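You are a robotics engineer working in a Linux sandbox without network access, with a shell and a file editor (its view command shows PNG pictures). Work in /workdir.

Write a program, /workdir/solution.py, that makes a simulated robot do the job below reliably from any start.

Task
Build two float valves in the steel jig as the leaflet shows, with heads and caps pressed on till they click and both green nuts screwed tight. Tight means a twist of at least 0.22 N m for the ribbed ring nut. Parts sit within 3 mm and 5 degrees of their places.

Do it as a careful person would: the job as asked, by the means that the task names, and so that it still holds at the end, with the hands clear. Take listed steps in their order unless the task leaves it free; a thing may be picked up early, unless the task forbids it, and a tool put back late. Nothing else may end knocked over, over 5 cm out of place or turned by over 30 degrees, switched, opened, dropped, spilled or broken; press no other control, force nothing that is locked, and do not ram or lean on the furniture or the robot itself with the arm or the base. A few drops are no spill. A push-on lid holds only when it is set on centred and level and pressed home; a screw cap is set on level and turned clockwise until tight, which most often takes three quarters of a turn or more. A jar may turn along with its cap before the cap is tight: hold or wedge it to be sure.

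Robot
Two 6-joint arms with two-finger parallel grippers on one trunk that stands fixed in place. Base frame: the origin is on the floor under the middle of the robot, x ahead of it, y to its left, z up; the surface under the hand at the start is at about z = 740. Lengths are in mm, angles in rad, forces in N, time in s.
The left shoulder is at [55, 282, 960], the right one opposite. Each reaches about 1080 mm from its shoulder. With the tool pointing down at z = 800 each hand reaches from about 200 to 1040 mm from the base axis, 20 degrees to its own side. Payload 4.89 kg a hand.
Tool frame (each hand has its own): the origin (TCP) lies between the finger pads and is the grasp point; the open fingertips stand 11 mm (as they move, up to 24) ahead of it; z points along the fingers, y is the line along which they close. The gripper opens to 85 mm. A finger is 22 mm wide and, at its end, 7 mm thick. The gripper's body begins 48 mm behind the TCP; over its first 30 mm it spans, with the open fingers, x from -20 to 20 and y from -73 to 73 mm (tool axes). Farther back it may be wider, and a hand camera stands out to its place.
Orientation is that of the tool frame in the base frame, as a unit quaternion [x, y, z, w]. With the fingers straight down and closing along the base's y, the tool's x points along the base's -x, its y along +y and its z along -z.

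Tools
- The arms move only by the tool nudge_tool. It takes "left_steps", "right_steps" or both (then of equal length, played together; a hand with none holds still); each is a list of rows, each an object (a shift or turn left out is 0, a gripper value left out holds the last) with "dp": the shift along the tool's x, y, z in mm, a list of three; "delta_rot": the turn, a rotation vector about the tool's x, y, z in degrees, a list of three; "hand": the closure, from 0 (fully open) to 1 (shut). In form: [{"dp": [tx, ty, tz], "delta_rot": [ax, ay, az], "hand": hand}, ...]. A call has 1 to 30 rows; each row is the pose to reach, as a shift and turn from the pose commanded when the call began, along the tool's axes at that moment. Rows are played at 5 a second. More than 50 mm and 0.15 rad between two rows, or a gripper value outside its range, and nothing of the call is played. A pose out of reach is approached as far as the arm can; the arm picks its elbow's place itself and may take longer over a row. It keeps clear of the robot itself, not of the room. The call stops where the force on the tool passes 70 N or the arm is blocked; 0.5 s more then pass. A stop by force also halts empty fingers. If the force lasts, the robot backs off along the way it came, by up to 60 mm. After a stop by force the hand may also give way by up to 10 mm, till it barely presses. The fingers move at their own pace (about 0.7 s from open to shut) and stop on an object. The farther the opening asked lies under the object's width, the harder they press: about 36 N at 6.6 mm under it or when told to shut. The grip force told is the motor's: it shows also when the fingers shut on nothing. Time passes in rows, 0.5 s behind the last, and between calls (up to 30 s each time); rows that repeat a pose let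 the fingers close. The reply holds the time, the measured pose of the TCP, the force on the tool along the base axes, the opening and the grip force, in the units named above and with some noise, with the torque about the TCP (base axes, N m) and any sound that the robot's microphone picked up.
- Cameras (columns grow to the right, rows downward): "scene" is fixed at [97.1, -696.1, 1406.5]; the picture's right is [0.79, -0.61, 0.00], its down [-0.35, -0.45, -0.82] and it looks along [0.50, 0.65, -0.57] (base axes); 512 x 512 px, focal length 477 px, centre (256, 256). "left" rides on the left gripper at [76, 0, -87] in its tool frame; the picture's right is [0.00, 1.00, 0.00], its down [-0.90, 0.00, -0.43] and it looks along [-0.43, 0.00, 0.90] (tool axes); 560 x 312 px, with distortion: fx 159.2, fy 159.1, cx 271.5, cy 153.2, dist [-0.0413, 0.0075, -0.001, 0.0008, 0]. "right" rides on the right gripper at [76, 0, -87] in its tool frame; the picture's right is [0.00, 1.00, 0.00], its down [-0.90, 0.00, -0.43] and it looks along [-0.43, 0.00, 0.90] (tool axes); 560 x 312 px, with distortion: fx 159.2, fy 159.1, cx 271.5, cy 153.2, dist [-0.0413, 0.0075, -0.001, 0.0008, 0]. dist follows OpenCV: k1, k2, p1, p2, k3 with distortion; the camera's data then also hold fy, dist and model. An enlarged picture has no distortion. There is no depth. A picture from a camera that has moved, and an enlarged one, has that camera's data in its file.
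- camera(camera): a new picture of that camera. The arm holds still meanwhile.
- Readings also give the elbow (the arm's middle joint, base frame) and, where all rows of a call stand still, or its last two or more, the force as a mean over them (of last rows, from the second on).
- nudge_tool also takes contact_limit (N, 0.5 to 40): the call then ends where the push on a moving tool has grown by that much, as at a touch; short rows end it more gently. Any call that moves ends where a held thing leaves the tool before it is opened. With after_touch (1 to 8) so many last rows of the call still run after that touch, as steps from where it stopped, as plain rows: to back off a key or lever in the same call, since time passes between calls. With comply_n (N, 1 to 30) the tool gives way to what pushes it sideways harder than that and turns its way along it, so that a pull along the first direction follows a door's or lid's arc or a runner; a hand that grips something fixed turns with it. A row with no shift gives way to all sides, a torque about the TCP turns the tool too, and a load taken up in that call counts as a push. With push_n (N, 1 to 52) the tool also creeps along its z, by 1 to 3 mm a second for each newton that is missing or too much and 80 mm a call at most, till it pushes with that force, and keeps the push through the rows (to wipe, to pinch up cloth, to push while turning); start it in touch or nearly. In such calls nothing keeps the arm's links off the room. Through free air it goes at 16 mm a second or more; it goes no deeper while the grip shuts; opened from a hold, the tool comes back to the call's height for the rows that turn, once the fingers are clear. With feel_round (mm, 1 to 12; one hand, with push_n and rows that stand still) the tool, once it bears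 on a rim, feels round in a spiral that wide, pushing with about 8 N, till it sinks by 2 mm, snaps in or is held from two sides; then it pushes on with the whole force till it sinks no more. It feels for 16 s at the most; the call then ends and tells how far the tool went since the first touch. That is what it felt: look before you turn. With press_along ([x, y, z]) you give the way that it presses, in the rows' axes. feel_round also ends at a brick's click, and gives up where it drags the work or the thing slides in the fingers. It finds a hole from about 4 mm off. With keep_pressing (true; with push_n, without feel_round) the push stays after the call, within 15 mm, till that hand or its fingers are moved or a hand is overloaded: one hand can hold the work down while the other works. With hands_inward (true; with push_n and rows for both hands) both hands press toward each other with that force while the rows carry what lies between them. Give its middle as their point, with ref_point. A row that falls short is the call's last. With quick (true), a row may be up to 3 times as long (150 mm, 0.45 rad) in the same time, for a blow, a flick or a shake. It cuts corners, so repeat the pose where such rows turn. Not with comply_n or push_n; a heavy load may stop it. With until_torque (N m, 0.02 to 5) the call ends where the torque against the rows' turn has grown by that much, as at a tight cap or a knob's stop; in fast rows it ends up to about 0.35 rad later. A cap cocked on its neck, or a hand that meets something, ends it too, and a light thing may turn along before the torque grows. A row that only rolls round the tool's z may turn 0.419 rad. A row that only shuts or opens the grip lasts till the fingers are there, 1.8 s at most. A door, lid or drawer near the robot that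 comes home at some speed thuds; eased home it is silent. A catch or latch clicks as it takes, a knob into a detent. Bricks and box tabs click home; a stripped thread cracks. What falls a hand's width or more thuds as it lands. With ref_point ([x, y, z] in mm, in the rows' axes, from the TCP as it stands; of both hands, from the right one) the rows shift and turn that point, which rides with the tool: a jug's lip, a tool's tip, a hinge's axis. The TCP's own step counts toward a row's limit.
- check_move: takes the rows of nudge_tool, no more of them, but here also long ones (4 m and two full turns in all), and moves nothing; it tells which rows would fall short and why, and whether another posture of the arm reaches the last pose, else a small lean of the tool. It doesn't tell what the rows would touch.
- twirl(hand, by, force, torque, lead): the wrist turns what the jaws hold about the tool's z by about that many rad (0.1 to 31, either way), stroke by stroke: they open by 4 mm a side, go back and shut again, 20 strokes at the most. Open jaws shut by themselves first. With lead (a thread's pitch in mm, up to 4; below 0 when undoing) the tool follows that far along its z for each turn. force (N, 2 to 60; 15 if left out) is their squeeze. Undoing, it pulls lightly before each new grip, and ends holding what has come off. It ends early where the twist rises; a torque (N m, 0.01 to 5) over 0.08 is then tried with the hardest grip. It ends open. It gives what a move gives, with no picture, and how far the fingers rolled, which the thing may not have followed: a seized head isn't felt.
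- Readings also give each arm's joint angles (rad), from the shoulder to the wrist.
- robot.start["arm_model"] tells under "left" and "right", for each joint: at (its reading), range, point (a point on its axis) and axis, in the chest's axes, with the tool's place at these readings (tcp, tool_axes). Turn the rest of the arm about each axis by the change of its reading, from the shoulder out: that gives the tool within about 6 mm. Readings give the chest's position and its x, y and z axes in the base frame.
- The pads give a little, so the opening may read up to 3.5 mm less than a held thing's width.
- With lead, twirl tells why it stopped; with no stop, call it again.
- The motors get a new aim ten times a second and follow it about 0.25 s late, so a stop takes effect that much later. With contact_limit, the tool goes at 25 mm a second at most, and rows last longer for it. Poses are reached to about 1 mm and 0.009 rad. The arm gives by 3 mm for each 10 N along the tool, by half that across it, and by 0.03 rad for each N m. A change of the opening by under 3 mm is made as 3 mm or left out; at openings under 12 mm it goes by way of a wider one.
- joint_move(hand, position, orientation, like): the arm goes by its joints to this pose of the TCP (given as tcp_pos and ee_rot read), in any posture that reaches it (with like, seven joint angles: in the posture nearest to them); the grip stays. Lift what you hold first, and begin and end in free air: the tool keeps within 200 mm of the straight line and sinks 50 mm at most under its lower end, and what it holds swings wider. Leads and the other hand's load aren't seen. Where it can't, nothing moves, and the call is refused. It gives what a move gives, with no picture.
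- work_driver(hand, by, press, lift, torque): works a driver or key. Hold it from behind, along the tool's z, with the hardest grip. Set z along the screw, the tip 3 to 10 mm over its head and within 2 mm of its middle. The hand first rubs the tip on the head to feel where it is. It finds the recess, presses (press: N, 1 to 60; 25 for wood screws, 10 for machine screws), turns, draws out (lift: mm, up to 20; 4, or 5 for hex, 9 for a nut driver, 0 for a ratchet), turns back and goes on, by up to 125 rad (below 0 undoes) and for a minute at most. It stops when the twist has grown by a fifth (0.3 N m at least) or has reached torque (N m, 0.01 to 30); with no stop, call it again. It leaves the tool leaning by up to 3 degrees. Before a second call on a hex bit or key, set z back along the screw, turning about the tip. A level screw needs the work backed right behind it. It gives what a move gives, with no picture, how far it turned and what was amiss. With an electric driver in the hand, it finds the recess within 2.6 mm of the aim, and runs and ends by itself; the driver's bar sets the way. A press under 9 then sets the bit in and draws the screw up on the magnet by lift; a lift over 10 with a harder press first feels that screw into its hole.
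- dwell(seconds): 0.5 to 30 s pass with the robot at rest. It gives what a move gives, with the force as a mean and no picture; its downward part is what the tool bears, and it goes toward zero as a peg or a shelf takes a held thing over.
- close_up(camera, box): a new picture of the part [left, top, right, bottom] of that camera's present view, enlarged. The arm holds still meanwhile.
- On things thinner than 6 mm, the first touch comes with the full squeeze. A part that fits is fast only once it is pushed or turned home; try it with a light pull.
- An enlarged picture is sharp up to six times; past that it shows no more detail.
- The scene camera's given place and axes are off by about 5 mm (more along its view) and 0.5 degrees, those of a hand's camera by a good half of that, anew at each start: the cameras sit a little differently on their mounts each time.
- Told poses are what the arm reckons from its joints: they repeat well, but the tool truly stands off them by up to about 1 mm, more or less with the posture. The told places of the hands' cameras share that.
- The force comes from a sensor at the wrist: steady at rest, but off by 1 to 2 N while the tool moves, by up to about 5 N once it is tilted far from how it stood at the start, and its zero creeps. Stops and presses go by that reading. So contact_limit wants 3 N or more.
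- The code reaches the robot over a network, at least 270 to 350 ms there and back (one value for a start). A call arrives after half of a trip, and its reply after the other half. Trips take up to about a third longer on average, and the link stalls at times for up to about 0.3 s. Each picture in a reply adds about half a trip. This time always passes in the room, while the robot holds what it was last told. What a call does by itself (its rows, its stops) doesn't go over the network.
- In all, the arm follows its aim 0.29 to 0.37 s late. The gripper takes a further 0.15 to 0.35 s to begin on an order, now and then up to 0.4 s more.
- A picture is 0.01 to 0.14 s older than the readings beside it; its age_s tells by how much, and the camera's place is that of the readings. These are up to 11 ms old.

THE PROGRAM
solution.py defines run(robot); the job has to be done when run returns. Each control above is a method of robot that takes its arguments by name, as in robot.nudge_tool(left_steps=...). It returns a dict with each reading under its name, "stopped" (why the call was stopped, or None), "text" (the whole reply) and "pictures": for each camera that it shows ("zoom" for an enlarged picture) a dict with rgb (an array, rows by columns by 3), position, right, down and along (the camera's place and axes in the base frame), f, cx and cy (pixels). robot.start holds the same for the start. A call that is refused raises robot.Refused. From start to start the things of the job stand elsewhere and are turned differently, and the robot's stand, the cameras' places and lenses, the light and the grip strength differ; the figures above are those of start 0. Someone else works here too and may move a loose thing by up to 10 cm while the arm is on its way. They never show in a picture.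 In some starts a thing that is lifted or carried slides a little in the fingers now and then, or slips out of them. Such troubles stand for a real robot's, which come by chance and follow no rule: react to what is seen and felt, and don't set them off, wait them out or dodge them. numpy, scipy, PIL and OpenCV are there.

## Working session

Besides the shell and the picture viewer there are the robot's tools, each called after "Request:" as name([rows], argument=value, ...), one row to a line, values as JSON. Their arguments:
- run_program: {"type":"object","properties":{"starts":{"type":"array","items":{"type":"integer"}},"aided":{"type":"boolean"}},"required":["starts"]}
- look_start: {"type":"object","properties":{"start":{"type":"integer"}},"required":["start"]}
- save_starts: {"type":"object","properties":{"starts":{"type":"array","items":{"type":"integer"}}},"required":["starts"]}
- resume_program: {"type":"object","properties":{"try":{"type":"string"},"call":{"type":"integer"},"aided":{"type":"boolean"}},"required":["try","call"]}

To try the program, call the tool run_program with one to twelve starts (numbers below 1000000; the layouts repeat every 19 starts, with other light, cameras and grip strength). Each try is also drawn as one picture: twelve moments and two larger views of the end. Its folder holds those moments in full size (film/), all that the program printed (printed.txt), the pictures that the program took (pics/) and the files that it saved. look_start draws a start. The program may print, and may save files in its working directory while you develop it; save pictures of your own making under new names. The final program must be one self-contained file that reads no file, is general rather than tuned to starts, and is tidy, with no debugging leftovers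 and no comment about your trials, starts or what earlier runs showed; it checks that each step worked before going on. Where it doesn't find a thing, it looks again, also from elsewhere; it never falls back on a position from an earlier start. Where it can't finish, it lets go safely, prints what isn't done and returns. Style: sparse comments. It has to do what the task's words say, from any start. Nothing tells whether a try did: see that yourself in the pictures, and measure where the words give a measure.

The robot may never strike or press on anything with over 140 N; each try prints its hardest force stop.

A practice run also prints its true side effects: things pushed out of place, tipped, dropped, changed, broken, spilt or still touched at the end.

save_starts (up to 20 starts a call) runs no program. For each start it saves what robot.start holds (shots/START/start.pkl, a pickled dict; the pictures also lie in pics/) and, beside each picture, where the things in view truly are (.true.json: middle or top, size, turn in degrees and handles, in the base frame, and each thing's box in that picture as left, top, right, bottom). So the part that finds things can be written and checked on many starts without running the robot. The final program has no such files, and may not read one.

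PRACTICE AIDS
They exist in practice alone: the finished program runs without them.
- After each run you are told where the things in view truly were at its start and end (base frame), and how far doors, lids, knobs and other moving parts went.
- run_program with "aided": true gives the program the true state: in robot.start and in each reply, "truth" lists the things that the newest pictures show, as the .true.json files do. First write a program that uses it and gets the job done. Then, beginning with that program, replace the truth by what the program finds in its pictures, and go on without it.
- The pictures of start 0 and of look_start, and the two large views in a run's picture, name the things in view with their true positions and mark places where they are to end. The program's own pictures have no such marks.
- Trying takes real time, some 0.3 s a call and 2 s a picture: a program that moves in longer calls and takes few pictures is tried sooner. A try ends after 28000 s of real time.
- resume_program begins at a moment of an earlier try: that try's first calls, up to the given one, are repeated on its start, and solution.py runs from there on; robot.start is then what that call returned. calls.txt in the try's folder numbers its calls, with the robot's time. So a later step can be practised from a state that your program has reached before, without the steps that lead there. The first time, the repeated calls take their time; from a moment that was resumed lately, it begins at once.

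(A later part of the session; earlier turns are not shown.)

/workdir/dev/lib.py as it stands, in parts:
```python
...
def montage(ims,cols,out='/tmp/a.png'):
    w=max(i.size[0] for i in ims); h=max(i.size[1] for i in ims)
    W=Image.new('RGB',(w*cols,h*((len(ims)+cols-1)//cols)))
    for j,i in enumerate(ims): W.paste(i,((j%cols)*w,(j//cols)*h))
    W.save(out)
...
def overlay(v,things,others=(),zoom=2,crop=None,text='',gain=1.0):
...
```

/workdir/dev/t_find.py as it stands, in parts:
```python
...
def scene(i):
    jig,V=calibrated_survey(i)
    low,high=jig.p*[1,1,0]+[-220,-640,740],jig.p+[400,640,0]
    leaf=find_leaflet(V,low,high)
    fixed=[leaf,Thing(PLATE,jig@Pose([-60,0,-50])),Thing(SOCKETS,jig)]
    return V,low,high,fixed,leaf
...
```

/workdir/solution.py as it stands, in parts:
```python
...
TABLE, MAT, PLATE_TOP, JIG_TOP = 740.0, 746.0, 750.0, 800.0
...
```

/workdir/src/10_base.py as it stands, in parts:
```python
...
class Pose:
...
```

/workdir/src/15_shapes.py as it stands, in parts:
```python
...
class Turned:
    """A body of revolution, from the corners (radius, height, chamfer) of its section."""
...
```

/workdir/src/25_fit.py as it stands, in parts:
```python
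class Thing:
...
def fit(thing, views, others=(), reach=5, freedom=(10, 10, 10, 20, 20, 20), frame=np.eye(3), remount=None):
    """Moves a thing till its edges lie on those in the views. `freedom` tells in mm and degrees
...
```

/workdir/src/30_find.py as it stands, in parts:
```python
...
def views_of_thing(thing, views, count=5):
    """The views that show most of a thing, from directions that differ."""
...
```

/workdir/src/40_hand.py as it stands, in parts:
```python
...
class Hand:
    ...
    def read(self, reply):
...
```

```bash
cd /workdir && cat src/30_find.py
```

```text
def find_jig(view):
    """The pose of the point between the sockets' tops, if the view shows the steel plate."""
    step, origin = 3, view.camera.p * [1, 1, 0] + [-150, -390, PLATE_TOP]
    steel = view.flatten(view.share("pale"), origin, step, (200, 260))
    cells = grid(*[np.arange(-48, 49) * step] * 2).reshape(97, 97, 2)
    best, pose = 0.7, None
    for yaw in range(-87, 90, 3):
        beyond = (np.abs(cells @ turn(Z, yaw)[:2, :2]) - PLATE.halves[0, :2]).max(-1)
        inside, outside = beyond < 0, (beyond > 0) & (beyond < 15)
        kernel = inside / inside.sum() - outside / outside.sum()
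        _, score, _, (i, j) = cv2.minMaxLoc(cv2.filter2D(steel, -1, kernel, borderType=cv2.BORDER_CONSTANT))
        if score > best:
            best, pose = score, Pose(origin + [i * step, j * step, 0], turn(Z, yaw))
    if pose is None:
        return None
    plate = fit(Thing(PLATE, pose @ Pose(-PLATE.middle * X)), [view], reach=6, freedom=(10, 10, 0.01, 0.01, 0.01, 5))
    return Pose([*plate.middle[:2], JIG_TOP], plate.pose.R)


def calibrate(hand, views, jig):
    """Finds how the camera sits on the hand, and where the sockets are, from views at several turns."""
    places = np.array([slide(Thing(SOCKETS, jig), [view], level_shifts(14)).pose.p[:2] for view in views])
    slopes = np.array([np.c_[np.eye(2), -view.tool.R[:2, :2]] for view in views])
    weights = np.ones(len(views))
    for _ in range(8):
        x = np.linalg.lstsq(np.vstack(slopes * weights[:, None, None]), (places * weights[:, None]).ravel())[0]
        weights = 1 / np.hypot(2, norm(slopes @ x - places, axis=1))
    hand.mount = hand.mount.shifted([*x[2:], 0])
    sockets = Thing(SOCKETS, Pose([*x[:2], JIG_TOP], jig.R))
    for reach in (4, 1.5):
        fit(sockets, views, reach=reach, freedom=(10, 10, 10, 0.01, 0.01, 2), remount=hand)
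    return sockets


class Hull:
    """For each cell of a box, which share of the views sees a colour there."""
    STEP = 3

    def __init__(self, views, images, low, high):
        self.low = np.array(low, float)
        nx, ny, nz = ((high - self.low) / self.STEP).astype(int) + 1
        sums = np.zeros((nz, ny, nx, 2), np.float32)
        for view, image in zip(views, images):
            for k in range(nz):
                origin = self.low + Z * k * self.STEP
                corners = (view.footprint(origin[2]) - origin[:2]) / self.STEP
                (i, j), (m, n) = (np.clip(end, 0, (nx, ny)).astype(int) for end in (corners.min(0), corners.max(0) + 1))
                if m > i and n > j:
                    sums[k, j:n, i:m] += view.flatten(image, origin + [i * self.STEP, j * self.STEP, 0], self.STEP, (m - i, n - j))
        self.values, self.known = sums[..., 0] / np.maximum(sums[..., 1], 1e-3), ramp(sums[..., 1], 0, 2)
        self.votes = (2 * self.values ** 2 - 1) * self.known

    def vote(self, points, weights):
        """The mean vote of the known cells at these points, from -1 to 1."""
        cells = 0
        for k, count in zip((2, 1, 0), self.votes.shape):
            cell = (points[..., k] - np.float32(self.low[k] - self.STEP / 2)) / np.float32(self.STEP)
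            cells = cells * count + np.clip(cell, 0, count - 1, out=cell).astype(np.int32)
        return dot(self.votes.take(cells), weights) / dot(0.85 * self.known.take(cells) + 0.15, weights)

    def places(self, mask):
        return self.low + np.argwhere(mask)[:, ::-1] * self.STEP


def find_leaflet(views, low, high):
    """The leaflet, as the widest pale thing that stands on the bench."""
    hull = Hull(views, [evidence(view, "pale", []) for view in views], [*low[:2], MAT + 12], np.r_[high[:2], MAT + 12])
    pale = (hull.values[0] > 0.6).astype(np.uint8)
    pale = cv2.morphologyEx(cv2.morphologyEx(pale, cv2.MORPH_CLOSE, np.ones((3, 3))), cv2.MORPH_OPEN, np.ones((13, 1)))
    _, labels, stats, _ = cv2.connectedComponentsWithStats(pale)
    best = None
    for label in np.flatnonzero(np.abs(stats[:, cv2.CC_STAT_HEIGHT] * Hull.STEP - 420) < 110):
        rows = np.flatnonzero((labels == label).any(1))
        xs, ys = hull.low[0] + (labels == label)[rows].argmax(1) * Hull.STEP, hull.low[1] + rows * Hull.STEP
        half = len(rows) // 2
        slope = np.median((xs[-half:] - xs[:half]) / (ys[-half:] - ys[:half]))
        R = turn(Z, -np.degrees(np.arctan(slope))) @ turn(Y, -60)
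        for y in (ys.mean(), ys[0] + 210, ys[-1] - 210):
            leaflet = Thing(LEAFLET, Pose([np.median(xs - slope * (ys - y)) - 4, y, MAT], R))
            fit(leaflet, views, reach=14, freedom=(20, 20, 1, 0.3, 1, 5))
            if leaflet.support > (best.support if best else 0.25):
                best = leaflet
    return best


def find_holders(views, low, high):
    """The beige cups and pegs on the mats, as upright cylinders."""
    hull = Hull(views, [evidence(view, "beige", []) for view in views], [*low[:2], MAT + 3], np.r_[high[:2], MAT + 50])
    solid = hull.values * hull.known > 0.6
    count, labels = cv2.connectedComponents(cv2.morphologyEx(solid.any(0).astype(np.uint8), cv2.MORPH_OPEN, np.ones((2, 2))))
    holders = []
    for label in range(1, count):
        points = hull.places(solid & (labels == label))
        if len(points) > 25:
            centre, radius = cv2.minEnclosingCircle(points[:, :2].astype(np.float32))
            if 4 < radius < 25:
                top = points[norm(points[:, :2] - centre, axis=1) > radius - 3.5, 2].max() - MAT
                shape = Turned("holder", "beige", [(0, 0), (radius + 1, 0), (radius + 1, top), (0, top)])
                holders.append(Thing(shape, Pose([*centre, MAT])))
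    return holders


def spread(points, count):
    """Indices of so many points that lie far from each other."""
    chosen, gaps = [0], np.inf
    while len(chosen) < min(count, len(points)):
        gaps = np.minimum(gaps, norm(points - points[chosen[-1]], axis=1))
        chosen.append(gaps.argmax())
    return chosen


@lru_cache(maxsize=None)
def probes(shape):
    """Points just inside a shape and round it, from its middle, and the way out at the latter."""
    low, high = shape.cloud.min(0) - 7, shape.cloud.max(0) + 7
    points = grid(*(np.arange(a, b, 1.3) for a, b in zip(low, high)))
    gaps = shape.distance(points)
    inside, outside = points[(gaps < -0.6) & (gaps > -3)], points[np.abs(gaps - 6) < 0.6]
    normals = unit(np.stack([shape.distance(outside + d) - shape.distance(outside - d) for d in np.eye(3)], -1))
    outward = dot(normals[:, :2], unit(outside[:, :2])) > -0.1
    outside, normals = outside[outward], normals[outward]
    chosen = spread(outside, 70)
    return inside[spread(inside, 60)] - shape.middle, outside[chosen] - shape.middle, normals[chosen]


def guesses(shape, hull, seeds, rng):
    """Resting poses that fill the hull and leave its surroundings empty, grouped by place, best first."""
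    inside, outside, normals = (x.astype(np.float32) for x in probes(shape))
    tilts = np.radians([0] * 6 + [180] * 2 + [20, 45, 60, 120, 160] * 4 + [90] * 16)
    angles = rng.uniform(-np.pi, np.pi, (len(seeds), len(tilts), 3))
    angles[..., 1] = tilts
    R = Rotation.from_euler("ZYZ", angles.reshape(-1, 3)).as_matrix().reshape(len(seeds), -1, 3, 3)
    along = rng.uniform(-0.45, 0.45, R.shape[:2] + (1,)) * shape.height * R[..., 2]
    places = (seeds[:, None] + along) * [1, 1, 0] + MAT * Z
    for scale in (1, 1, 0.8, 0.6, 0.6, 0.4, 0.3, 0.2, 0.15):
        noise = rng.normal(0, scale, (10, *R.shape[:2], 7))
        noise *= rng.random(noise.shape[:3] + (1,)) < [0.8, 0.8, 0.8, 0.6, 0.5, 0.5, 0.5]
        noise[0] = 0
        twist = noise[..., 4:] * [8 / shape.size, 8 / shape.size, 0.7]
        twist[..., :2] *= (R[..., 2:, 2] < 0.99999) | (scale < 0.35)
        R = R @ Rotation.from_rotvec(twist.reshape(-1, 3)).as_matrix().reshape(twist.shape + (3,))
        places = places + noise[..., :3] * [6, 6, 2] + R[..., 2] * [1, 1, 0] * noise[..., 3:4] * shape.height / 8
        places[..., 2] = np.clip(places[..., 2], hull.low[2], hull.low[2] + 18)
        back = R.swapaxes(-1, -2).astype(np.float32)
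        body = inside @ back
        middles = (places - Z * (body[..., 2:].min(-2) - 1.5)).astype(np.float32)
        filled = hull.vote(body + middles[..., None, :], np.ones(len(inside)))
        scores = (filled - hull.vote(outside @ back + middles[..., None, :], 1 - (back[..., 2] @ normals.T) ** 2)) / 2
        tops = scores.max(0)
        rows = np.argsort(-tops.max(1))[:max(25, int(0.8 * len(tops))), None]
        columns = np.argsort(-tops, 1)[rows[:, 0], :max(8, int(0.75 * tops.shape[1]))]
        R, places, middles, scores = (x[scores.argmax(0)[rows, columns], rows, columns] for x in (R, places, middles, scores))
    spots = []
    for index in zip(*np.unravel_index(np.argsort(-scores, None)[:(scores > 0.15).sum()], scores.shape)):
        thing = Thing(shape, Pose(middles[index] - R[index] @ shape.middle, R[index]))
        thing.filling = scores[index]
        spot = next((spot for spot in spots if norm(spot[0].middle - thing.middle) < 12 + 0.5 * shape.size), None)
        if spot is None:
            spots.append([thing])
        elif len(spot) < 3 and not any(alike(thing, other) for other in spot):
            spot.append(thing)
    return spots


def alike(a, b):
    turned = a.shape is HEAD and angle(a.pose.R[:, 0], b.pose.R[:, 0]) > 45
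    return not turned and 90 - abs(90 - angle(a.pose.axis, b.pose.axis)) < np.degrees(12 / a.shape.size)


def flipped(thing, views):
    other = Thing(thing.shape, thing.pose.turned(turn(thing.pose.R[:, 0], 180), thing.middle))
    return slide(other, views, np.outer(np.arange(-11, 11.1), other.pose.axis))


def stood_up(thing, views):
    bottom = np.r_[thing.middle[:2], thing.cloud[:, 2].min() + 2]
    other = Thing(thing.shape, Pose(bottom, turn(Z, heading(thing.pose.R[:, 0]))))
    return slide(other, views, grid(*[np.arange(-4.5, 4.6, 1.5)] * 2, np.arange(-8, 8.1, 2)))


def spout_turned(head, views):
    """The head turned about its axis till its spout covers what is pale in all views."""
    rolls = np.arange(0, 360, 6)
    spout = np.vstack([line(a, b, 3) + Y * side for a, b in zip(HEAD.PATH[1:], HEAD.PATH[2:]) for side in (-3.5, 0, 3.5)])
    points = np.array([head.pose @ (spout @ turn(Z, roll).T) for roll in rolls])
    pale = np.mean([sample(view.share("pale"), view.project(points)) for view in views], axis=0)
    scores = (pale ** 2 * (points[..., 2] > TABLE)).mean(1)
    roll = rolls[(scores + np.roll(scores, 1) + np.roll(scores, -1)).argmax()]
    return Thing(HEAD, Pose(head.pose.p, head.pose.R @ turn(Z, roll)))


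def leaning(tube, leaflet):
    """The poses in which a tube rests its top on the leaflet, from about the same foot."""
    foot = np.r_[tube.pose.p[:2], MAT + 4]
    gap = (leaflet.pose.inv() @ foot)[2] - 10
    if not 5 < gap < TUBE.height - 5 or leaflet.distance(foot) > gap + 15:
        return []
    R = turn(Y, 90 + np.degrees(np.arcsin(gap / TUBE.height)))
    return [Thing(TUBE, Pose(foot, leaflet.pose.R @ turn(Z, aside) @ R)) for aside in range(-60, 61, 10)]


def best_fit(things, views, others=(), reach=5):
    """The best of some guesses at a thing's pose, either way up; things mostly stand upright."""
    def fitted(thing):
        return fit(thing, views, others, reach, freedom=(10, 10, 5, 20, 20, 30))

    def merit(thing):
        sunk = max(TABLE - 2 - thing.cloud[:, 2].min(), 0)
        return (thing.support - 0.25 + 0.05 * (thing.tilt < 28) - 0.05 * sunk) * np.sqrt(thing.expected)
    best = max(map(fitted, things), key=merit)
    if best.support > 0.3:
        things = [best, fitted(flipped(best, views))]
        if best.shape is HEAD:
            things += [fitted(spout_turned(thing, views)) for thing in things]
        best = max(things, key=merit)
    return best


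def views_of_thing(thing, views, count=5):
    """The views that show most of a thing, from directions that differ."""
    seen = np.array([view.shows(thing.cloud[::23], 5).mean() for view in views])
    good = [view for view, part in zip(views, seen) if part > 0.6 * seen.max()]
    good.sort(key=lambda view: norm(view.camera.p - thing.middle))
    good = good[:count + 2]
    return [good[i] for i in spread(np.array([view.camera.p for view in good]), count)] if good else []


def overlap(a, b):
    near = norm(a.middle - b.middle) < a.shape.size + b.shape.size
    return near and max((a.distance(b.cloud) < 0.3).mean(), (b.distance(a.cloud) < 0.3).mean()) > 0.1


def evidence(view, colour, fixed):
    """Where a view shows a loose thing of that colour, and where it could tell."""
    known = 1 - view.covered([thing for thing in fixed if thing.shape.colour == colour])
    share = view.share(colour)
    if colour == "black":
        share = cv2.dilate(cv2.morphologyEx(share, cv2.MORPH_CLOSE, np.ones((13, 13))), np.ones((3, 3)))
    return np.dstack([share * known, known])


def candidates(shape, count, hull, views, fixed, rng):
    """Fitted poses of a shape at its likeliest places in a hull, each with a rating."""
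    layers = (hull.values * hull.known)[2:22 if shape is TUBE else 10]
    plan = (layers.max(0) > (0.65 if shape.colour == "pale" else 0.45)).astype(np.float32)
    near, wide = (cv2.blur(plan, (n, n)) for n in (3, int(shape.radius * 1.3) | 1))
    points = hull.places(((near > 0.6) & (wide < 0.9))[None])
    seeds = points[np.unique(points // max(shape.radius, 15), axis=0, return_index=True)[1]]
    for spot in guesses(shape, hull, seeds, rng)[:count] if len(seeds) else ():
        first, filling, seen = spot[0], spot[0].filling, views_of_thing(spot[0], views)
        spot += leaning(first, fixed[0]) if shape is TUBE else [stood_up(first, seen)]
        thing = best_fit(spot, seen, reach=9 if shape is TUBE else 5)
        yield thing.support + 0.4 * filling, thing


def find_parts(wanted, views, low, high, fixed):
    """Looks in a box for the wanted shapes; `fixed` things, the leaflet first, are no such parts."""
    rng, found, wanted = np.random.default_rng(len(views)), [], list(wanted)
    for _ in range(2):
        rated = []
        for colour in sorted({shape.colour for shape in wanted}):
            shapes = [shape for shape in PARTS if shape in wanted and shape.colour == colour]
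            top = low[2] + 30 + 2 * max(shape.size for shape in shapes)
            hull = Hull(views, [evidence(view, colour, fixed + found) for view in views], low, np.r_[high[:2], top])
            for shape in shapes:
                rated += candidates(shape, 3 + wanted.count(shape), hull, views, fixed, rng)
        for rating, thing in sorted(rated, key=lambda pair: -pair[0]):
            if rating > 0.73 and thing.shape in wanted and not any(overlap(thing, other) for other in found + fixed):
                found.append(thing)
                wanted.remove(thing.shape)
        note('rated', [(t.shape.name, t.middle.round(), round(t.tilt), round(r, 2)) for r, t in rated if r > 0.6])
    return found
```

```bash
cd /workdir && cat dev/lib.py dev/devlog.py dev/p_mech.py dev/p_survey.py dev/t_find.py dev/t_findall.py dev/findall.sh
```

```text
import sys,glob,pickle,time
sys.path.insert(0,'/workdir')
from tr import truth
def note(*a): pass
def note_view(v,p): v.picture=p
exec(''.join(open(f).read()+'\n' for f in sorted(glob.glob('/workdir/src/*.py'))),globals())
np.set_printoptions(precision=2, suppress=True, linewidth=200)
def survey_log(i):
    return pickle.load(open(glob.glob(f'/workdir/runs/01[123]_start{i}/log.pkl')[0],'rb'))
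from PIL import Image, ImageDraw
class FakeHand:
    def __init__(s,side): s.side=side; s.mount=MOUNT; s.balance=np.ones(3); s.opening=85; s.shift=np.zeros(3); s.sign=1 if side=='left' else -1
def views_of(L,hands):
    out=[]
    for l in L:
        h=hands[l['side']]; h.opening=l.get('opening',85); v=View(l['pic'],h); v.tag=l['tag']; v.log=l; out.append(v)
    return out
def survey_views(i):
    hands={s:FakeHand(s) for s in ('left','right')}
    V=views_of(survey_log(i),hands)
    for v in V:
        if v.tag=='mid': v.hand.balance=v.white_balance()
    return hands,V
def run_views(name,start):
    hands,_=survey_views(start)
    return hands,views_of(pickle.load(open(f'/workdir/runs/{name}/log.pkl','rb')),hands)
def montage(ims,cols,out='/tmp/a.png'):
    w=max(i.size[0] for i in ims); h=max(i.size[1] for i in ims)
    W=Image.new('RGB',(w*cols,h*((len(ims)+cols-1)//cols)))
    for j,i in enumerate(ims): W.paste(i,((j%cols)*w,(j//cols)*h))
    W.save(out)
SH=dict(tube=TUBE,collar=COLLAR,guard=GUARD,float=FLOAT,filter=FILTER,head=HEAD,diaph=DIAPHRAGM,diaphragm=DIAPHRAGM,insert=INSERT,nut=NUT,cap=CAP)
def overlay(v,things,others=(),zoom=2,crop=None,text='',gain=1.0):
    im=Image.fromarray(np.clip(v.rgb*gain,0,255).astype(np.uint8)).resize((int(v.size[0]*zoom),int(v.size[1]*zoom)),Image.BICUBIC); d=ImageDraw.Draw(im)
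    for t in things:
        e=Edges(t,v,[o for o in others if o is not t])
        for (x,y),o in zip((v.project(t.pose@e.points)+0.5)*zoom-0.5,e.outline):
            d.rectangle([round(x),round(y),round(x)+(zoom>1.2),round(y)+(zoom>1.2)],fill=(255,0,255) if o else (0,255,255))
    if crop:
        c=(v.project(things[0].middle)*zoom).astype(int); c=np.clip(c,crop//2,np.maximum(np.array(im.size)-crop//2,crop//2)); im=im.crop((c[0]-crop//2,c[1]-crop//2,c[0]+crop//2,c[1]+crop//2))
    ImageDraw.Draw(im).text((3,2),text,fill=(255,255,0))
    return im
def calib(hand,W,guess):
    P=np.array([slide(Thing(SOCKET,Pose(guess)),[v],level_shifts(14)).pose.p for v in W])
    A=np.vstack([np.c_[np.eye(2),-v.tool.R[:2,:2]] for v in W])
    x=np.linalg.lstsq(A,P[:,:2].ravel(),rcond=None)[0]
    hand.mount=hand.mount.shifted([*x[2:],0])
    t=Thing(SOCKET,Pose([*x[:2],guess[2]]))
    fit(t,W,reach=4,freedom=(10,10,10,.01,.01,5),remount=hand)
    fit(t,W,reach=1.5,freedom=(10,10,10,.01,.01,5),remount=hand)
    return t
def dims(sets,sig=0.7,mount=False,reach=1.2):
    """sets: list of (thing, views, others). prints dr,dz for each ring/limb"""
    keys={}; rows=[]
    for k,(t,views,others) in enumerate(sets):
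        sec=t.shape.section
        for v in views:
            e=Edges(t,v,others)
            if len(e)<8: continue
            e.match(reach); S,m=e.equations()
            for i,p in enumerate(e.points):
                r=np.hypot(*p[:2]); d=norm(sec-[r,p[2]],axis=1); j=d.argmin()
                rad=t.pose.R@unit([p[0],p[1],0])
                if d[j]<0.01: key=('ring',j); comp=[(key+('r',),S[i,:3]@rad),(key+('z',),S[i,:3]@t.pose.axis)]
                elif abs(e.tangents[i,2])>0.99 and r<=t.shape.radius+.01: comp=[(('limb',round(r,1),'r'),S[i,:3]@rad)]
                else:
                    g='spout' if t.shape is HEAD else 'line'
                    comp=[((g,0,'r'),S[i,:3]@rad),((g,0,'z'),S[i,:3]@t.pose.axis)]
                    if g=='spout': comp.append(((g,0,'bore'),S[i,:3]@(t.pose.R@e.across[i])))
                for c,_ in comp: keys.setdefault(c,len(keys))
                rows.append((k,S[i],m[i],comp))
    n=6*len(sets)+6+len(keys); A=np.zeros((len(rows),n)); b=np.zeros(len(rows))
    for i,(k,S,m,comp) in enumerate(rows):
        A[i,6*k:6*k+6]=S[:6]; A[i,6*len(sets):6*len(sets)+6]=S[6:]*mount; b[i]=m
        for c,x in comp: A[i,6*len(sets)+6+keys[c]]=x
    pr=np.r_[np.tile([1/3]*3+[20]*3,len(sets)),[1/2]*3,[200]*3,[1/sig]*len(keys)]
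    C=np.linalg.inv(A.T@A+np.diag(pr**2)); x=C@A.T@b; o=6*len(sets)+6
    out={}
    for c,j in sorted(keys.items()):
        name=f"ring {sec[c[1]]}" if c[0]=='ring' else f"{c[0]} {c[1]}"
        out.setdefault(name,[]).append(f"d{c[2]}={x[o+j]:+.2f}({np.sqrt(C[o+j,o+j]):.2f})")
    print(sets[0][0].shape.name,'; '.join(k+' '+' '.join(v) for k,v in out.items()))
def mounted(name,start):
    hands,V=run_views(name,start)
    for s,m in pickle.load(open('/workdir/dev/mounts.pkl','rb'))[start].items(): hands[s].mount=Pose(*m)
    return hands,V
def calibrated_survey(i):
    """old survey pictures of layout i, with mounts from the known jig place"""
    import os
    hands,V=survey_views(i)
    f=f'/workdir/dev/cache_{i}.pkl'
    if not os.path.exists(f):
        js=[find_jig(v) for v in V if v.tag=='mid']; p=np.mean([j.p for j in js],0)
        p[:2]=np.round((p[:2]-10)/50)*50+10
        out={}
        for (s,h) in hands.items():
            W=[v for v in V if v.hand is h and v.shows(p+[0,h.sign*60,0],20)]
            t=slide(Thing(SOCKETS,Pose(p)),W[:1],level_shifts(9)); d=p-t.pose.p
            h.mount=h.mount.shifted(DOWN@d); t=Thing(SOCKETS,Pose(p))
            for r in (6,2.5): fit(t,W,reach=r,freedom=(.01,.01,.01,.01,.01,.01),remount=h)
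            out[s]=(h.mount.p,h.mount.R)
        pickle.dump((p,out),open(f,'wb'))
    p,out=pickle.load(open(f,'rb'))
    for s,m in out.items(): hands[s].mount=Pose(*m)
    return Pose(p),V
KIND={'riser tube':'tube','height collar':'collar','float guard':'guard','ring float':'float','inlet filter':'filter','spout head':'head','rubber diaphragm':'diaphragm','pilot insert':'insert','ribbed ring nut':'nut'}
import sys, pickle, time
np.set_printoptions(precision=2, suppress=True, linewidth=200)
_LOG = open('log.txt', 'w', buffering=1)
PICS = []
def note(*words):
    print(*words, file=_LOG)
def keep(v, tag, **kw):
    PICS.append(dict(pic=v.picture, tag=tag, side=v.hand.side, p=v.tool.p, R=v.tool.R, opening=v.opening, **kw))
    return v
def dump():
    pickle.dump(PICS, open('log.pkl', 'wb'))
def run(robot):
    try: run2(robot)
    except Exception as e:
        import traceback; note(traceback.format_exc()); print('ERR',e)
    finally: dump()
KEY=dict(tube='tube',collar='collar',guard='guard',float='ring float',filter='filter',head='head',diaph='diaph',insert='insert',nut='nut',cap='cap')
def down(yaw): return turn(Z,yaw)@DOWN
def st(H,tag):
    r=H.reply
    t=r['text']
    extra=[l for l in t.split('\n') if not l.startswith(('left_','right_','chest','clock','left joints','stopped'))]
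    note(tag,'t',r['clock'],'p',H.pose.p,'F',H.force,'T',H.torque,'open',H.opening,H.squeeze,'stopped',(r['stopped'] or '')[:75],extra)
def around(H,p,tag,size,yaws=(0,90,-90),h=60):
    for y in yaws:
        H.move(Pose(np.array(p)+[0,0,h],down(y)),rest=2); keep(H.look(p,size),tag)
def run2(robot):
    note(list(robot.start.keys()))
    s0=pickle.load(open('/workdir/shots/0/start.pkl','rb'))
    for k in ('arm_model','pictures','chest position','chest axes'):
        if not robot.start.get(k): robot.start[k]=s0[k]
    L=Hand(robot,'left'); R=Hand(robot,'right')
    S=np.array([610,20,800.])
    H=L
    def pick(name,xy,top,w,depth,yaw=0,size=80):
        p=np.array([*xy,top])
        H.move(Pose([*H.aim.p[:2],1080],H.aim.R),Pose([*xy,1080],down(yaw)),opening=min(85,w+14))
        H.move(Pose(p+[0,0,60],down(yaw)),rest=2); keep(H.look(p,size),name+'_top')
        T=[t for t in robot.camera(camera='left')['truth'] if KEY[name] in t['name']]
        if T and name!='head':
            t=min(T,key=lambda t:norm(np.array(t['centre'][:2])-xy))
            if norm(np.array(t['centre'][:2])-xy)>2:
                xy=t['centre'][:2]; p=np.array([*xy,top]); note('moved',t)
                H.move(Pose(p+[0,0,60],down(yaw)),rest=2); keep(H.look(p,size),name+'_top')
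        g=Pose(p+[0,0,tip_ahead(w)-depth],down(yaw))
        H.feel(g,8,step=10); st(H,name+' at grasp')
        keep(H.look(p,size),name+'_pre')
        T=[t for t in robot.camera(camera='left')['truth'] if KEY[name] in t['name']]
        if T:
            t=min(T,key=lambda t:norm(np.array(t['centre'][:2])-xy))
            c=np.array(t['centre'][:2])+([0,7] if name=='head' else 0)
            if norm(c-xy)>4 and norm(c-xy)<130:
                note('moved',t); H.move(g.shifted([0,0,80]))
                return pick(name,c,top,w,depth,yaw,size)
        H.jaws(max(w-12,0)); st(H,name+' gripped'); H.holding=H.opening
        H.move(g.shifted([0,0,50]),step=15,rest=2); st(H,name+' lifted')
        keep(H.look(p+[0,0,45],size),name+'_held')
        H.move(Pose([*xy,1080],down(yaw)))
        return g.p[2]-top
    def over(name,z,yaw=0,size=80):
        H.move(Pose([*S[:2],1080],down(yaw)))
        H.settle(Pose([*S[:2],z],down(yaw))); st(H,name+' hover')
        keep(H.look(H.pose.p-[0,0,35],size),name+'_hover')
    def lower(name,z,limit=8,ring=True):
        g=Pose([*S[:2],z],H.aim.R)
        hit=H.feel(g,limit,step=3); st(H,name+' lowered to %.1f'%z)
        if hit and H.pose.p[2]>z+5 and ring:
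            H.play([H.aim]*2,push_n=8,feel_round=4); st(H,name+' felt round')
            hit=H.feel(Pose([*H.aim.p[:2],z],H.aim.R),limit,step=3); st(H,name+' lowered again')
        keep(H.look(H.pose.p-[0,0,25],80),name+'_low')
    def leave(name,w,top,size=80):
        H.jaws(min(85,w+12)); st(H,name+' released')
        H.move(Pose([*H.aim.p[:2],max(top,928)+60],H.aim.R),step=20,opening=85)
        around(H,[*S[:2],top],name+'_done',size,h=max(top,928)+60-top)
        if top<900: keep(H.look([*S[:2],928],50),'tubetop')
    def press(name):
        for n in (25,38):
            H.feel(H.aim.shifted([0,0,-28]),n,step=1); st(H,name+' press %d'%n)
            if H.reply.get('heard'): note(H.reply['heard']); break
    d=tip_ahead(40)-12
    press('head')
    top=961
    leave('head',40,top)
    d=pick('diaph',(562,351),760,10.5,7.5,yaw=90,size=50)
    over('diaph',top+14+d+8); lower('diaph',top+4+d-4); leave('diaph',11,top,60)
    d=pick('insert',(545,266),773,22,12,yaw=90,size=60)
    over('insert',top+27+d+8); lower('insert',top+22+d-3); leave('insert',22,top+22,70)
    d=pick('nut',(630,320),762,50,12,yaw=90)
    over('nut',top+22+16+d+8); lower('nut',top+5+d-3,ring=False)
    for k in range(3):
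        H.read(robot.twirl(hand='left',by=12,force=25,torque=0.3,lead=2.0)); H.holding=False; H.aim=H.pose; st(H,'twirl')
        if 'tight' in H.reply['text'] or H.reply['stopped']: break
    leave('nut',50,top+22)
    d=pick('cap',(545,204),762,29,10,yaw=90,size=50)
    over('cap',top+22+16+d+8); lower('cap',top+22+3+d-3,ring=False)
    press('cap')
    leave('cap',29,top+25)
def run(robot):
    try: run2(robot)
    finally: dump()
def run2(robot):
    L=Hand(robot,'left'); R=Hand(robot,'right')
    for A,B in ((R,L),(L,R)):
        B.move(Pose([560,B.sign*400,1100],DOWN))
        A.move(Pose([660,-35+A.sign*40,1060],DOWN),rest=2); v=keep(A.snap([130,20,420,180]),'mid')
        A.balance=v.white_balance()
        jig=find_jig(v); note(jig.p)
        W=[]
        for yaw,h,lean in ((0,260,0),(0,170,22),(0,170,-25),(90,150,0),(0,150,0),(-90,150,0)):
            T=turn(Y,lean)@down(yaw)
            A.move(Pose(jig.p-h*T[:,2],T),rest=2)
            W+=[keep(A.look(jig@[0,s*60,0],80),'cal') for s in (1,-1)]
        t=calibrate(A,W,jig); d=MOUNT.inv()@A.mount
        note(A.side,t.pose.p,heading(t.pose.R[:,0]),t.support,A.mount.p-MOUNT.p,np.degrees(rotvec(d.R)))
        if NEAR:
            for yaw in (-90,0,90):
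                A.move(Pose(jig@[0,A.sign*60,150],down(yaw)),Pose(jig@[0,A.sign*60,50],down(yaw)),rest=2); keep(A.look(jig@[0,A.sign*60,0],80),'near')
                A.move(Pose(jig@[0,A.sign*60,150],down(yaw)))
        for i,dx in enumerate((-60,80,215)):
            for dy in (110,270,430)[::1-2*(i%2)]:
                A.move(Pose([jig.p[0]+dx,jig.p[1]+A.sign*dy,1010+20*(i==2)],DOWN),rest=2); keep(A.snap([135,22,409,175]),'survey')
        A.move(Pose([600,A.sign*300,1050],DOWN))
exec(open('/workdir/dev/lib.py').read())
def scene(i):
    jig,V=calibrated_survey(i)
    low,high=jig.p*[1,1,0]+[-220,-640,740],jig.p+[400,640,0]
    leaf=find_leaflet(V,low,high)
    fixed=[leaf,Thing(PLATE,jig@Pose([-60,0,-50])),Thing(SOCKETS,jig)]
    return V,low,high,fixed,leaf
def centre(t): return t.middle+(7*t.pose.R[:,0] if t.shape is HEAD else 0)
def match(t,T):
    c=[x for x in T if KIND[x['name']]==t.shape.name]
    if not c: return None
    x=min(c,key=lambda x:norm(np.array(x['centre'])-centre(t))); return x,norm(np.array(x['centre'])-centre(t)),abs(x['tilt']-t.tilt)
if __name__=='__main__' and len(sys.argv)>1:
    i=int(sys.argv[1]); V,low,high,fixed,leaf=scene(i); T=truth(i)
    t0=time.time(); F=find_parts(PARTS*2,V,low,high,fixed); print(time.time()-t0)
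    for s in PARTS:
        out=[]
        for t in sorted([t for t in F if t.shape is s],key=lambda t:-t.support)[:7]:
            m=match(t,T)
            out.append(f"{'*' if m and m[1]<4 and m[2]<6 else ''}{t.support:.2f}/{t.filling:.2f}({t.middle[0]:.0f},{t.middle[1]:.0f},t{t.tilt:.0f})")
        print(s.name,*out)
import sys; args=sys.argv[1:]; __name__='x'
exec(open('/workdir/dev/t_find.py').read())
for i in map(int,args):
    V,low,high,fixed,leaf=scene(i); T=truth(i)
    t0=time.time(); F=find_parts(PARTS*2,V,low,high,fixed); out=[]
    for x in T:
        c=[t for t in F if t.shape.name==KIND[x['name']]]
        t=min(c,key=lambda t:norm(centre(t)-x['centre'])) if c else None
        if t is None or norm(centre(t)-x['centre'])>15: out.append(f"MISS {KIND[x['name']]} {x['centre']} t{x['tilt']}")
        elif norm(centre(t)-x['centre'])>4 or abs(t.tilt-x['tilt'])>8: out.append(f"{t.shape.name} d{norm(centre(t)-x['centre']):.0f} t{t.tilt:.0f}/{x['tilt']} s{t.support:.2f}")
    for s in PARTS:
        n=sum(t.shape is s for t in F)
        if n!=2: out.append(f"{n} {s.name}")
    print(i,'%.0fs'%(time.time()-t0),'|','; '.join(out),[(t.shape.name,round(t.tilt)) for t in F if t.tilt>30 and t.shape in(HEAD,NUT,CAP)],flush=True)
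    pickle.dump([(t.shape.name,t.pose.p,t.pose.R) for t in F],open(f'/workdir/dev/found_{i}.pkl','wb'))
cd /workdir; export OMP_NUM_THREADS=1 OPENBLAS_NUM_THREADS=1
python dev/t_findall.py 0 1 2 3 4 5 6 7 8 9 > /tmp/o1 2>&1 &
python dev/t_findall.py 10 11 12 13 14 15 16 17 18 > /tmp/o2 2>&1; wait; cat /tmp/o1 /tmp/o2
```

View /workdir/start0/pics/000_scene.png

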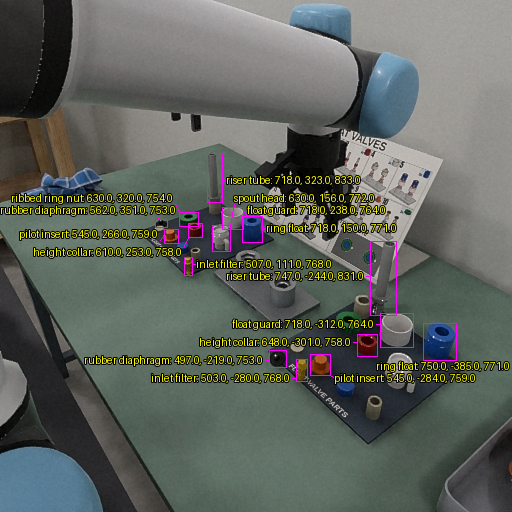

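```bash
cd /workdir && python -c "
import pickle, numpy as np
for i in range(19):
    f=pickle.load(open(f'dev/found_{i}.pkl','rb'))
    print(i, ' | '.join(f'{n[:3]} {p[0]:.0f},{p[1]:.0f},{p[2]:.0f} t{np.degrees(np.arccos(R[2,2])):.0f}' for n,p,R in sorted(f,key=lambda x:x[0]) if np.degrees(np.arccos(R[2,2]))>7 or i==0))
"; python - <<'E'
import pickle
s=pickle.load(open('/workdir/shots/0/start.pkl','rb'))
print(s['arm_model']['left'])
print(s.keys())
E
cat start0/pics/*.true.json 2>/dev/null | head -50; ls shots/0 shots/0/pics
```

```text
0 cap 545,-346,748 t0 | cap 544,205,748 t2 | col 648,-302,747 t4 | col 609,254,749 t5 | dia 500,-219,745 t26 | dia 561,351,745 t17 | fil 506,113,747 t3 | fil 502,-280,746 t2 | flo 750,-385,747 t0 | flo 718,151,746 t1 | gua 718,-312,747 t1 | gua 717,239,747 t4 | hea 630,-387,746 t1 | hea 629,163,746 t1 | ins 545,-284,745 t2 | ins 545,267,749 t2 | nut 670,-235,747 t1 | nut 630,321,749 t5 | tub 746,-244,746 t0 | tub 718,323,750 t0
1 dia 607,-271,751 t15 | fil 668,-504,747 t86 | tub 767,352,766 t95
2 dia 520,343,744 t15 | dia 490,-224,743 t14 | fil 481,-328,747 t85 | hea 622,345,768 t90 | nut 509,105,744 t10 | tub 808,341,764 t94
3 hea 645,108,768 t90 | tub 761,-219,747 t42
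4 dia 550,333,746 t16 | fil 547,-448,750 t91 | flo 824,-350,744 t9 | gua 817,228,745 t11
5 fil 629,-393,749 t86 | fil 544,226,746 t85 | gua 817,-267,746 t10 | hea 640,146,761 t90
6 tub 765,359,765 t95
7 dia 461,279,741 t9 | dia 560,-243,749 t20 | fil 546,43,746 t83 | flo 764,-491,747 t11 | gua 769,193,745 t11 | nut 616,311,747 t14
8 dia 568,350,739 t8 | dia 566,-247,745 t16 | fil 701,54,744 t57 | flo 807,55,744 t10 | nut 672,313,747 t12
9 dia 568,-278,749 t14 | flo 771,-445,745 t10 | nut 625,307,746 t13 | tub 763,215,763 t94
10 dia 545,361,746 t24 | flo 767,-437,745 t10 | flo 765,152,745 t12 | gua 496,-394,745 t8 | hea 609,111,767 t90 | tub 807,330,763 t94
11 dia 608,-141,745 t17 | tub 856,-177,763 t94
12 dia 498,338,745 t23 | dia 543,-190,742 t7 | fil 570,-457,751 t92 | flo 752,110,744 t12 | nut 499,166,745 t15
13 flo 822,101,744 t11 | gua 859,235,746 t14
14 hea 651,107,767 t89
15 dia 564,310,746 t25 | flo 772,-439,748 t12 | hea 651,58,767 t90
16 dia 546,-462,744 t20 | fil 538,-317,746 t85 | hea 653,54,766 t90 | nut 684,311,748 t14
17 dia 578,412,746 t19 | flo 817,-372,745 t12 | hea 667,201,767 t90 | ins 670,322,746 t14 | tub 795,457,767 t95 | tub 821,-175,764 t94
18 flo 800,-498,745 t11 | gua 811,201,746 t13 | tub 794,364,769 t96
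{'at': [0.03805, 0.19373, 0.0, 1.61617, 1.81026, 1.5708, 0.03944], 'range': [[-2.96706, 2.96706], [-1.65806, 1.95477], [0.0, 0.0], [0.03491, 2.86234], [-1.15192, 4.76475], [-2.96706, 2.96706], [-3.05433, 3.05433]], 'point': [[60.0, 420.0, 0.0], [54.8, 282.1, 0.0], [54.8, 282.1, 0.0], [141.5, 409.9, 417.0], [522.1, 395.4, 324.2], [517.2, 268.5, 324.2], [617.2, 264.7, 224.2]], 'axis': [[0.0, 0.0, -1.0], [0.038, 0.9993, 0.0], [0.0, 0.0, 0.0], [0.038, 0.9993, 0.0], [-0.038, -0.9993, 0.0], [0.9993, -0.038, 0.0002], [-0.0002, -0.0001, 1.0]], 'slides': [False, False, False, False, False, False, False], 'tcp': [617.2, 264.7, 82.1], 'tool_axes': [[-1.0, -0.0014, -0.0002], [-0.0014, 1.0, 0.0001], [0.0002, 0.0001, -1.0]]}
dict_keys(['stopped', 'text', 'clock', 'left_tcp_pos', 'left_ee_rot', 'left_wrist_force', 'left_wrist_torque', 'left_opening', 'left_gripper_force', 'left_joint angles', 'left_elbow', 'right_tcp_pos', 'right_ee_rot', 'right_wrist_force', 'right_wrist_torque', 'right_opening', 'right_gripper_force', 'right_joint angles', 'right_elbow', 'chest position', 'chest axes', 'pictures', 'arm_model'])
shots/0:
pics
start.pkl

shots/0/pics:
000_left.json
000_left.png
000_left.true.json
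000_right.json
000_right.png
000_right.true.json
000_scene.json
000_scene.png
000_scene.true.json
```

```bash
cd /workdir && cat > /tmp/t.py <<'E'
exec(open('/workdir/dev/t_find.py').read().replace("__name__=='__main__'","False"))
V,low,high,fixed,leaf=scene(17)
S=[v for v in V if v.tag=='survey']
print(len(S), S[0].size)
ims=[Image.fromarray(v.rgb) for v in S]
montage(ims[:],4)
E
python /tmp/t.py; python -c "
from PIL import Image
im=Image.open('/tmp/a.png'); print(im.size); im.resize((im.size[0]*3//4,im.size[1]*3//4)).save('/tmp/a.png')"
```

```text
12 [560 312]
(2240, 936)
```

View /tmp/a.png

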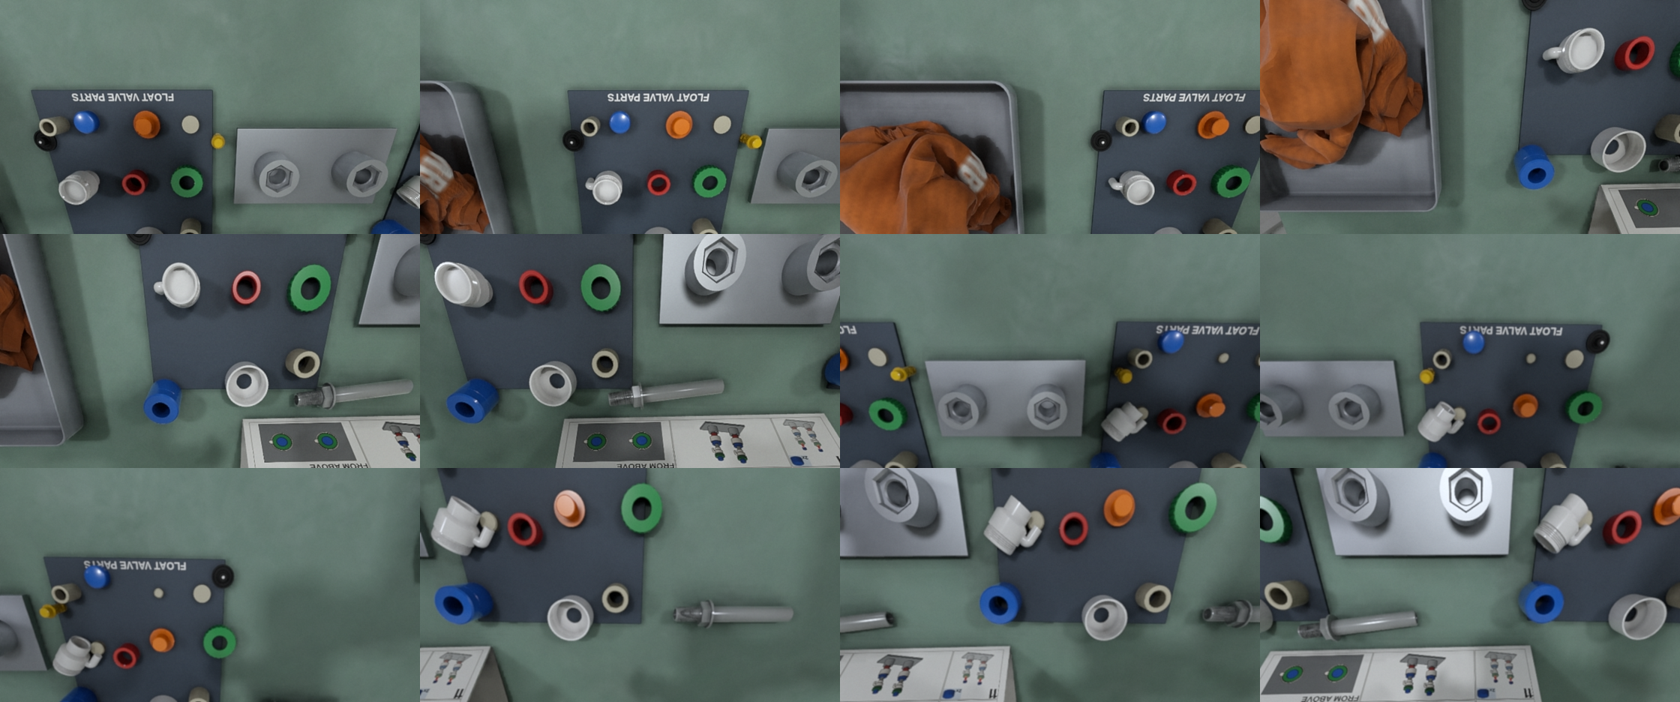

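```bash
cd /workdir && ls runs/021_start19 runs/021_start19/pics | head -30; du -sh runs; df -h . | tail -1; grep -h "gripped" runs/01[5-9]_start0/log.txt | cut -c1-200 | awk '{print $1, $(NF-4), $(NF-3)}' | sort | uniq; head -c 1500 runs/019_start0/calls.txt; cat runs/021_start19/pics/003*.json | head -40
```

```text
runs/021_start19:
calls.txt
film
film.png
log.pkl
log.txt
pics
printed.txt
solution.py

runs/021_start19/pics:
000_left.json
000_left.png
000_right.json
000_right.png
000_scene.json
000_scene.png
003_zoom.json
003_zoom.png
006_zoom.json
006_zoom.png
007_zoom.json
007_zoom.png
009_zoom.json
009_zoom.png
010_zoom.json
010_zoom.png
013_zoom.json
013_zoom.png
014_zoom.json
1.1G	runs
/dev/vda        252G  2.6G   79G   4% /
cap open 28.7
collar open 34.0
diaph open 10.9
filter open 12.4
float open 36.7
float open 48.5
guard open 56.8
head open 40.0
insert open 21.9
nut open 50.0
tube open 21.9
1 1.9 s nudge_tool
2 3.9 s nudge_tool
3 6.1 s nudge_tool
4 6.4 s close_up
5 6.9 s camera
6 10.6 s nudge_tool
7 10.9 s close_up
8 13.1 s nudge_tool
9 15.3 s nudge_tool
10 15.6 s close_up
11 17.6 s nudge_tool
12 20.2 s nudge_tool
13 22.4 s nudge_tool
14 24.0 s nudge_tool
15 25.6 s nudge_tool
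16 27.3 s nudge_tool
17 27.6 s close_up
18 32.3 s nudge_tool
19 49.9 s nudge_tool
20 51.4 s nudge_tool
21 51.7 s close_up
22 53.7 s nudge_tool
23 56.0 s nudge_tool
24 57.6 s nudge_tool
25 57.9 s close_up
26 60.5 s nudge_tool
27 60.8 s close_up
28 63.4 s nudge_tool
29 65.2 s nudge_tool
30 65.5 s close_up
31 69.6 s nudge_tool
32 72.5 s nudge_tool
33 72.8 s close_up
34 73.2 s camera
35 76.2 s nudge_tool
36 76.5 s close_up
37 78.7 s nudge_tool
38 80.9 s nudge_tool
39 81.2 s close_up
40 83.8 s nudge_tool
41 86.0 s nudge_tool
42 88.2 s nudge_tool
43 89.8 s nudge_tool
44 91.5 s nudge_tool
45 93.0 s nudge_tool
46 93.4 s close_up
47 100.5 s nudge_tool
48 100.8 s close_up
49 102.8 s nudge_tool
50 105.0 s nudge_tool
51 106.6 s nudge_tool
52 106.9 s close_up
53 109.5 s nudge_tool
54 109.8 s close_up
55 112.4 s nudge_tool
56 114.2 s nudge_tool
57 114.5 s close_up
58 115.0 s close_up
59 120.5 s nudge_tool
60 122.3 s nudge_tool
61 125.1 s nudge_tool
62 125.4 s close_up
63 125.9 s camera
64 129.1 s nudge_tool
65 129.4 s close_up
66 131.6 s nudge_tool
67 133.8 s nudge_tool
68 134.1 s close_up
69 136.7 s nudge_tool
70 140.1 s nudge_tool
71 142.3 s nudge_tool
72 143.9 s nudge_tool
73 145.5 s nudge_tool
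74 147{"position": [583.8, -74.5, 1146.6], "right": [0.0006, 1.0, -0.0007], "down": [0.9025, -0.0002, 0.4305], "along": [0.4305, -0.0009, -0.9025], "f": 293.1, "cx": 273.8, "cy": 258.7, "age_s": 0.038}
```

```bash
cd /workdir && cat > /tmp/t.py <<'E'
exec(open('/workdir/dev/t_find.py').read().replace("__name__=='__main__'","False"))
V,low,high,fixed,leaf=scene(17)
jig=fixed[2].pose.p
G=[((108,-187),16,40),((-65,-366),12,30),((-65,-181),12,6),((-65,-243),6.5,6),((-65,306),6.5,6),((20,203),10,10),((109,364),16,40),((-65,183),12,30),((-65,366),12,6)]
ims=[]
for (x,y),r0,h0 in G:
    res=[]
    for r in np.arange(r0-2,r0+2.1,1):
        for h in np.unique(np.maximum(h0+np.arange(-8,12.1,2),2)):
            s=Turned('h','beige',[(0,0),(r,0),(r,h),(0,h)])
            t=Thing(s,Pose([jig[0]+x,jig[1]+y,MAT])); W=views_of_thing(t,V)
            fit(t,W,reach=4,freedom=(5,5,.01,.01,.01,.01)); res.append((round(t.support,2),r,h,t))
    res.sort(key=lambda a:-a[0]); print((x,y),[(float(a[0]),float(a[1]),float(a[2])) for a in res[:4]],res[0][3].pose.p-jig)
    ims+= [overlay(v,[res[0][3]],zoom=2,crop=200) for v in W[:2]]
montage(ims,6)
E
python /tmp/t.py
```

```text
(108, -187) [(0.88, 17.0, 38.0), (0.84, 17.0, 36.0), (0.79, 17.0, 40.0), (0.71, 17.0, 34.0)] [ 108.2  -187.12  -54.  ]
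(-65, -366) [(0.85, 11.0, 34.0), (0.82, 11.0, 36.0), (0.75, 11.0, 32.0), (0.73, 11.0, 38.0)] [ -65.01 -368.39  -54.  ]
(-65, -181) [(0.73, 12.0, 6.0), (0.71, 12.0, 8.0), (0.63, 12.0, 10.0), (0.61, 12.0, 4.0)] [ -64.89 -182.22  -54.  ]
(-65, -243) [(0.17, 6.5, 2.0), (0.17, 7.5, 2.0), (0.17, 8.5, 2.0), (0.17, 8.5, 16.0)] [ -65.79 -242.56  -54.  ]
(-65, 306) [(0.68, 6.5, 6.0), (0.61, 6.5, 8.0), (0.59, 5.5, 8.0), (0.59, 6.5, 4.0)] [-61.52 310.92 -54.  ]
(20, 203) [(0.45, 10.0, 10.0), (0.44, 11.0, 8.0), (0.44, 11.0, 10.0), (0.43, 10.0, 12.0)] [ 21.03 206.61 -54.  ]
(109, 364) [(0.85, 17.0, 38.0), (0.77, 17.0, 36.0), (0.77, 17.0, 40.0), (0.68, 17.0, 42.0)] [112.55 364.35 -54.  ]
(-65, 183) [(0.83, 11.0, 34.0), (0.78, 11.0, 36.0), (0.75, 11.0, 32.0), (0.7, 11.0, 38.0)] [-63.72 186.85 -54.  ]
(-65, 366) [(0.76, 12.0, 8.0), (0.74, 12.0, 6.0), (0.71, 12.0, 10.0), (0.67, 12.0, 4.0)] [-60.14 372.78 -54.  ]
```

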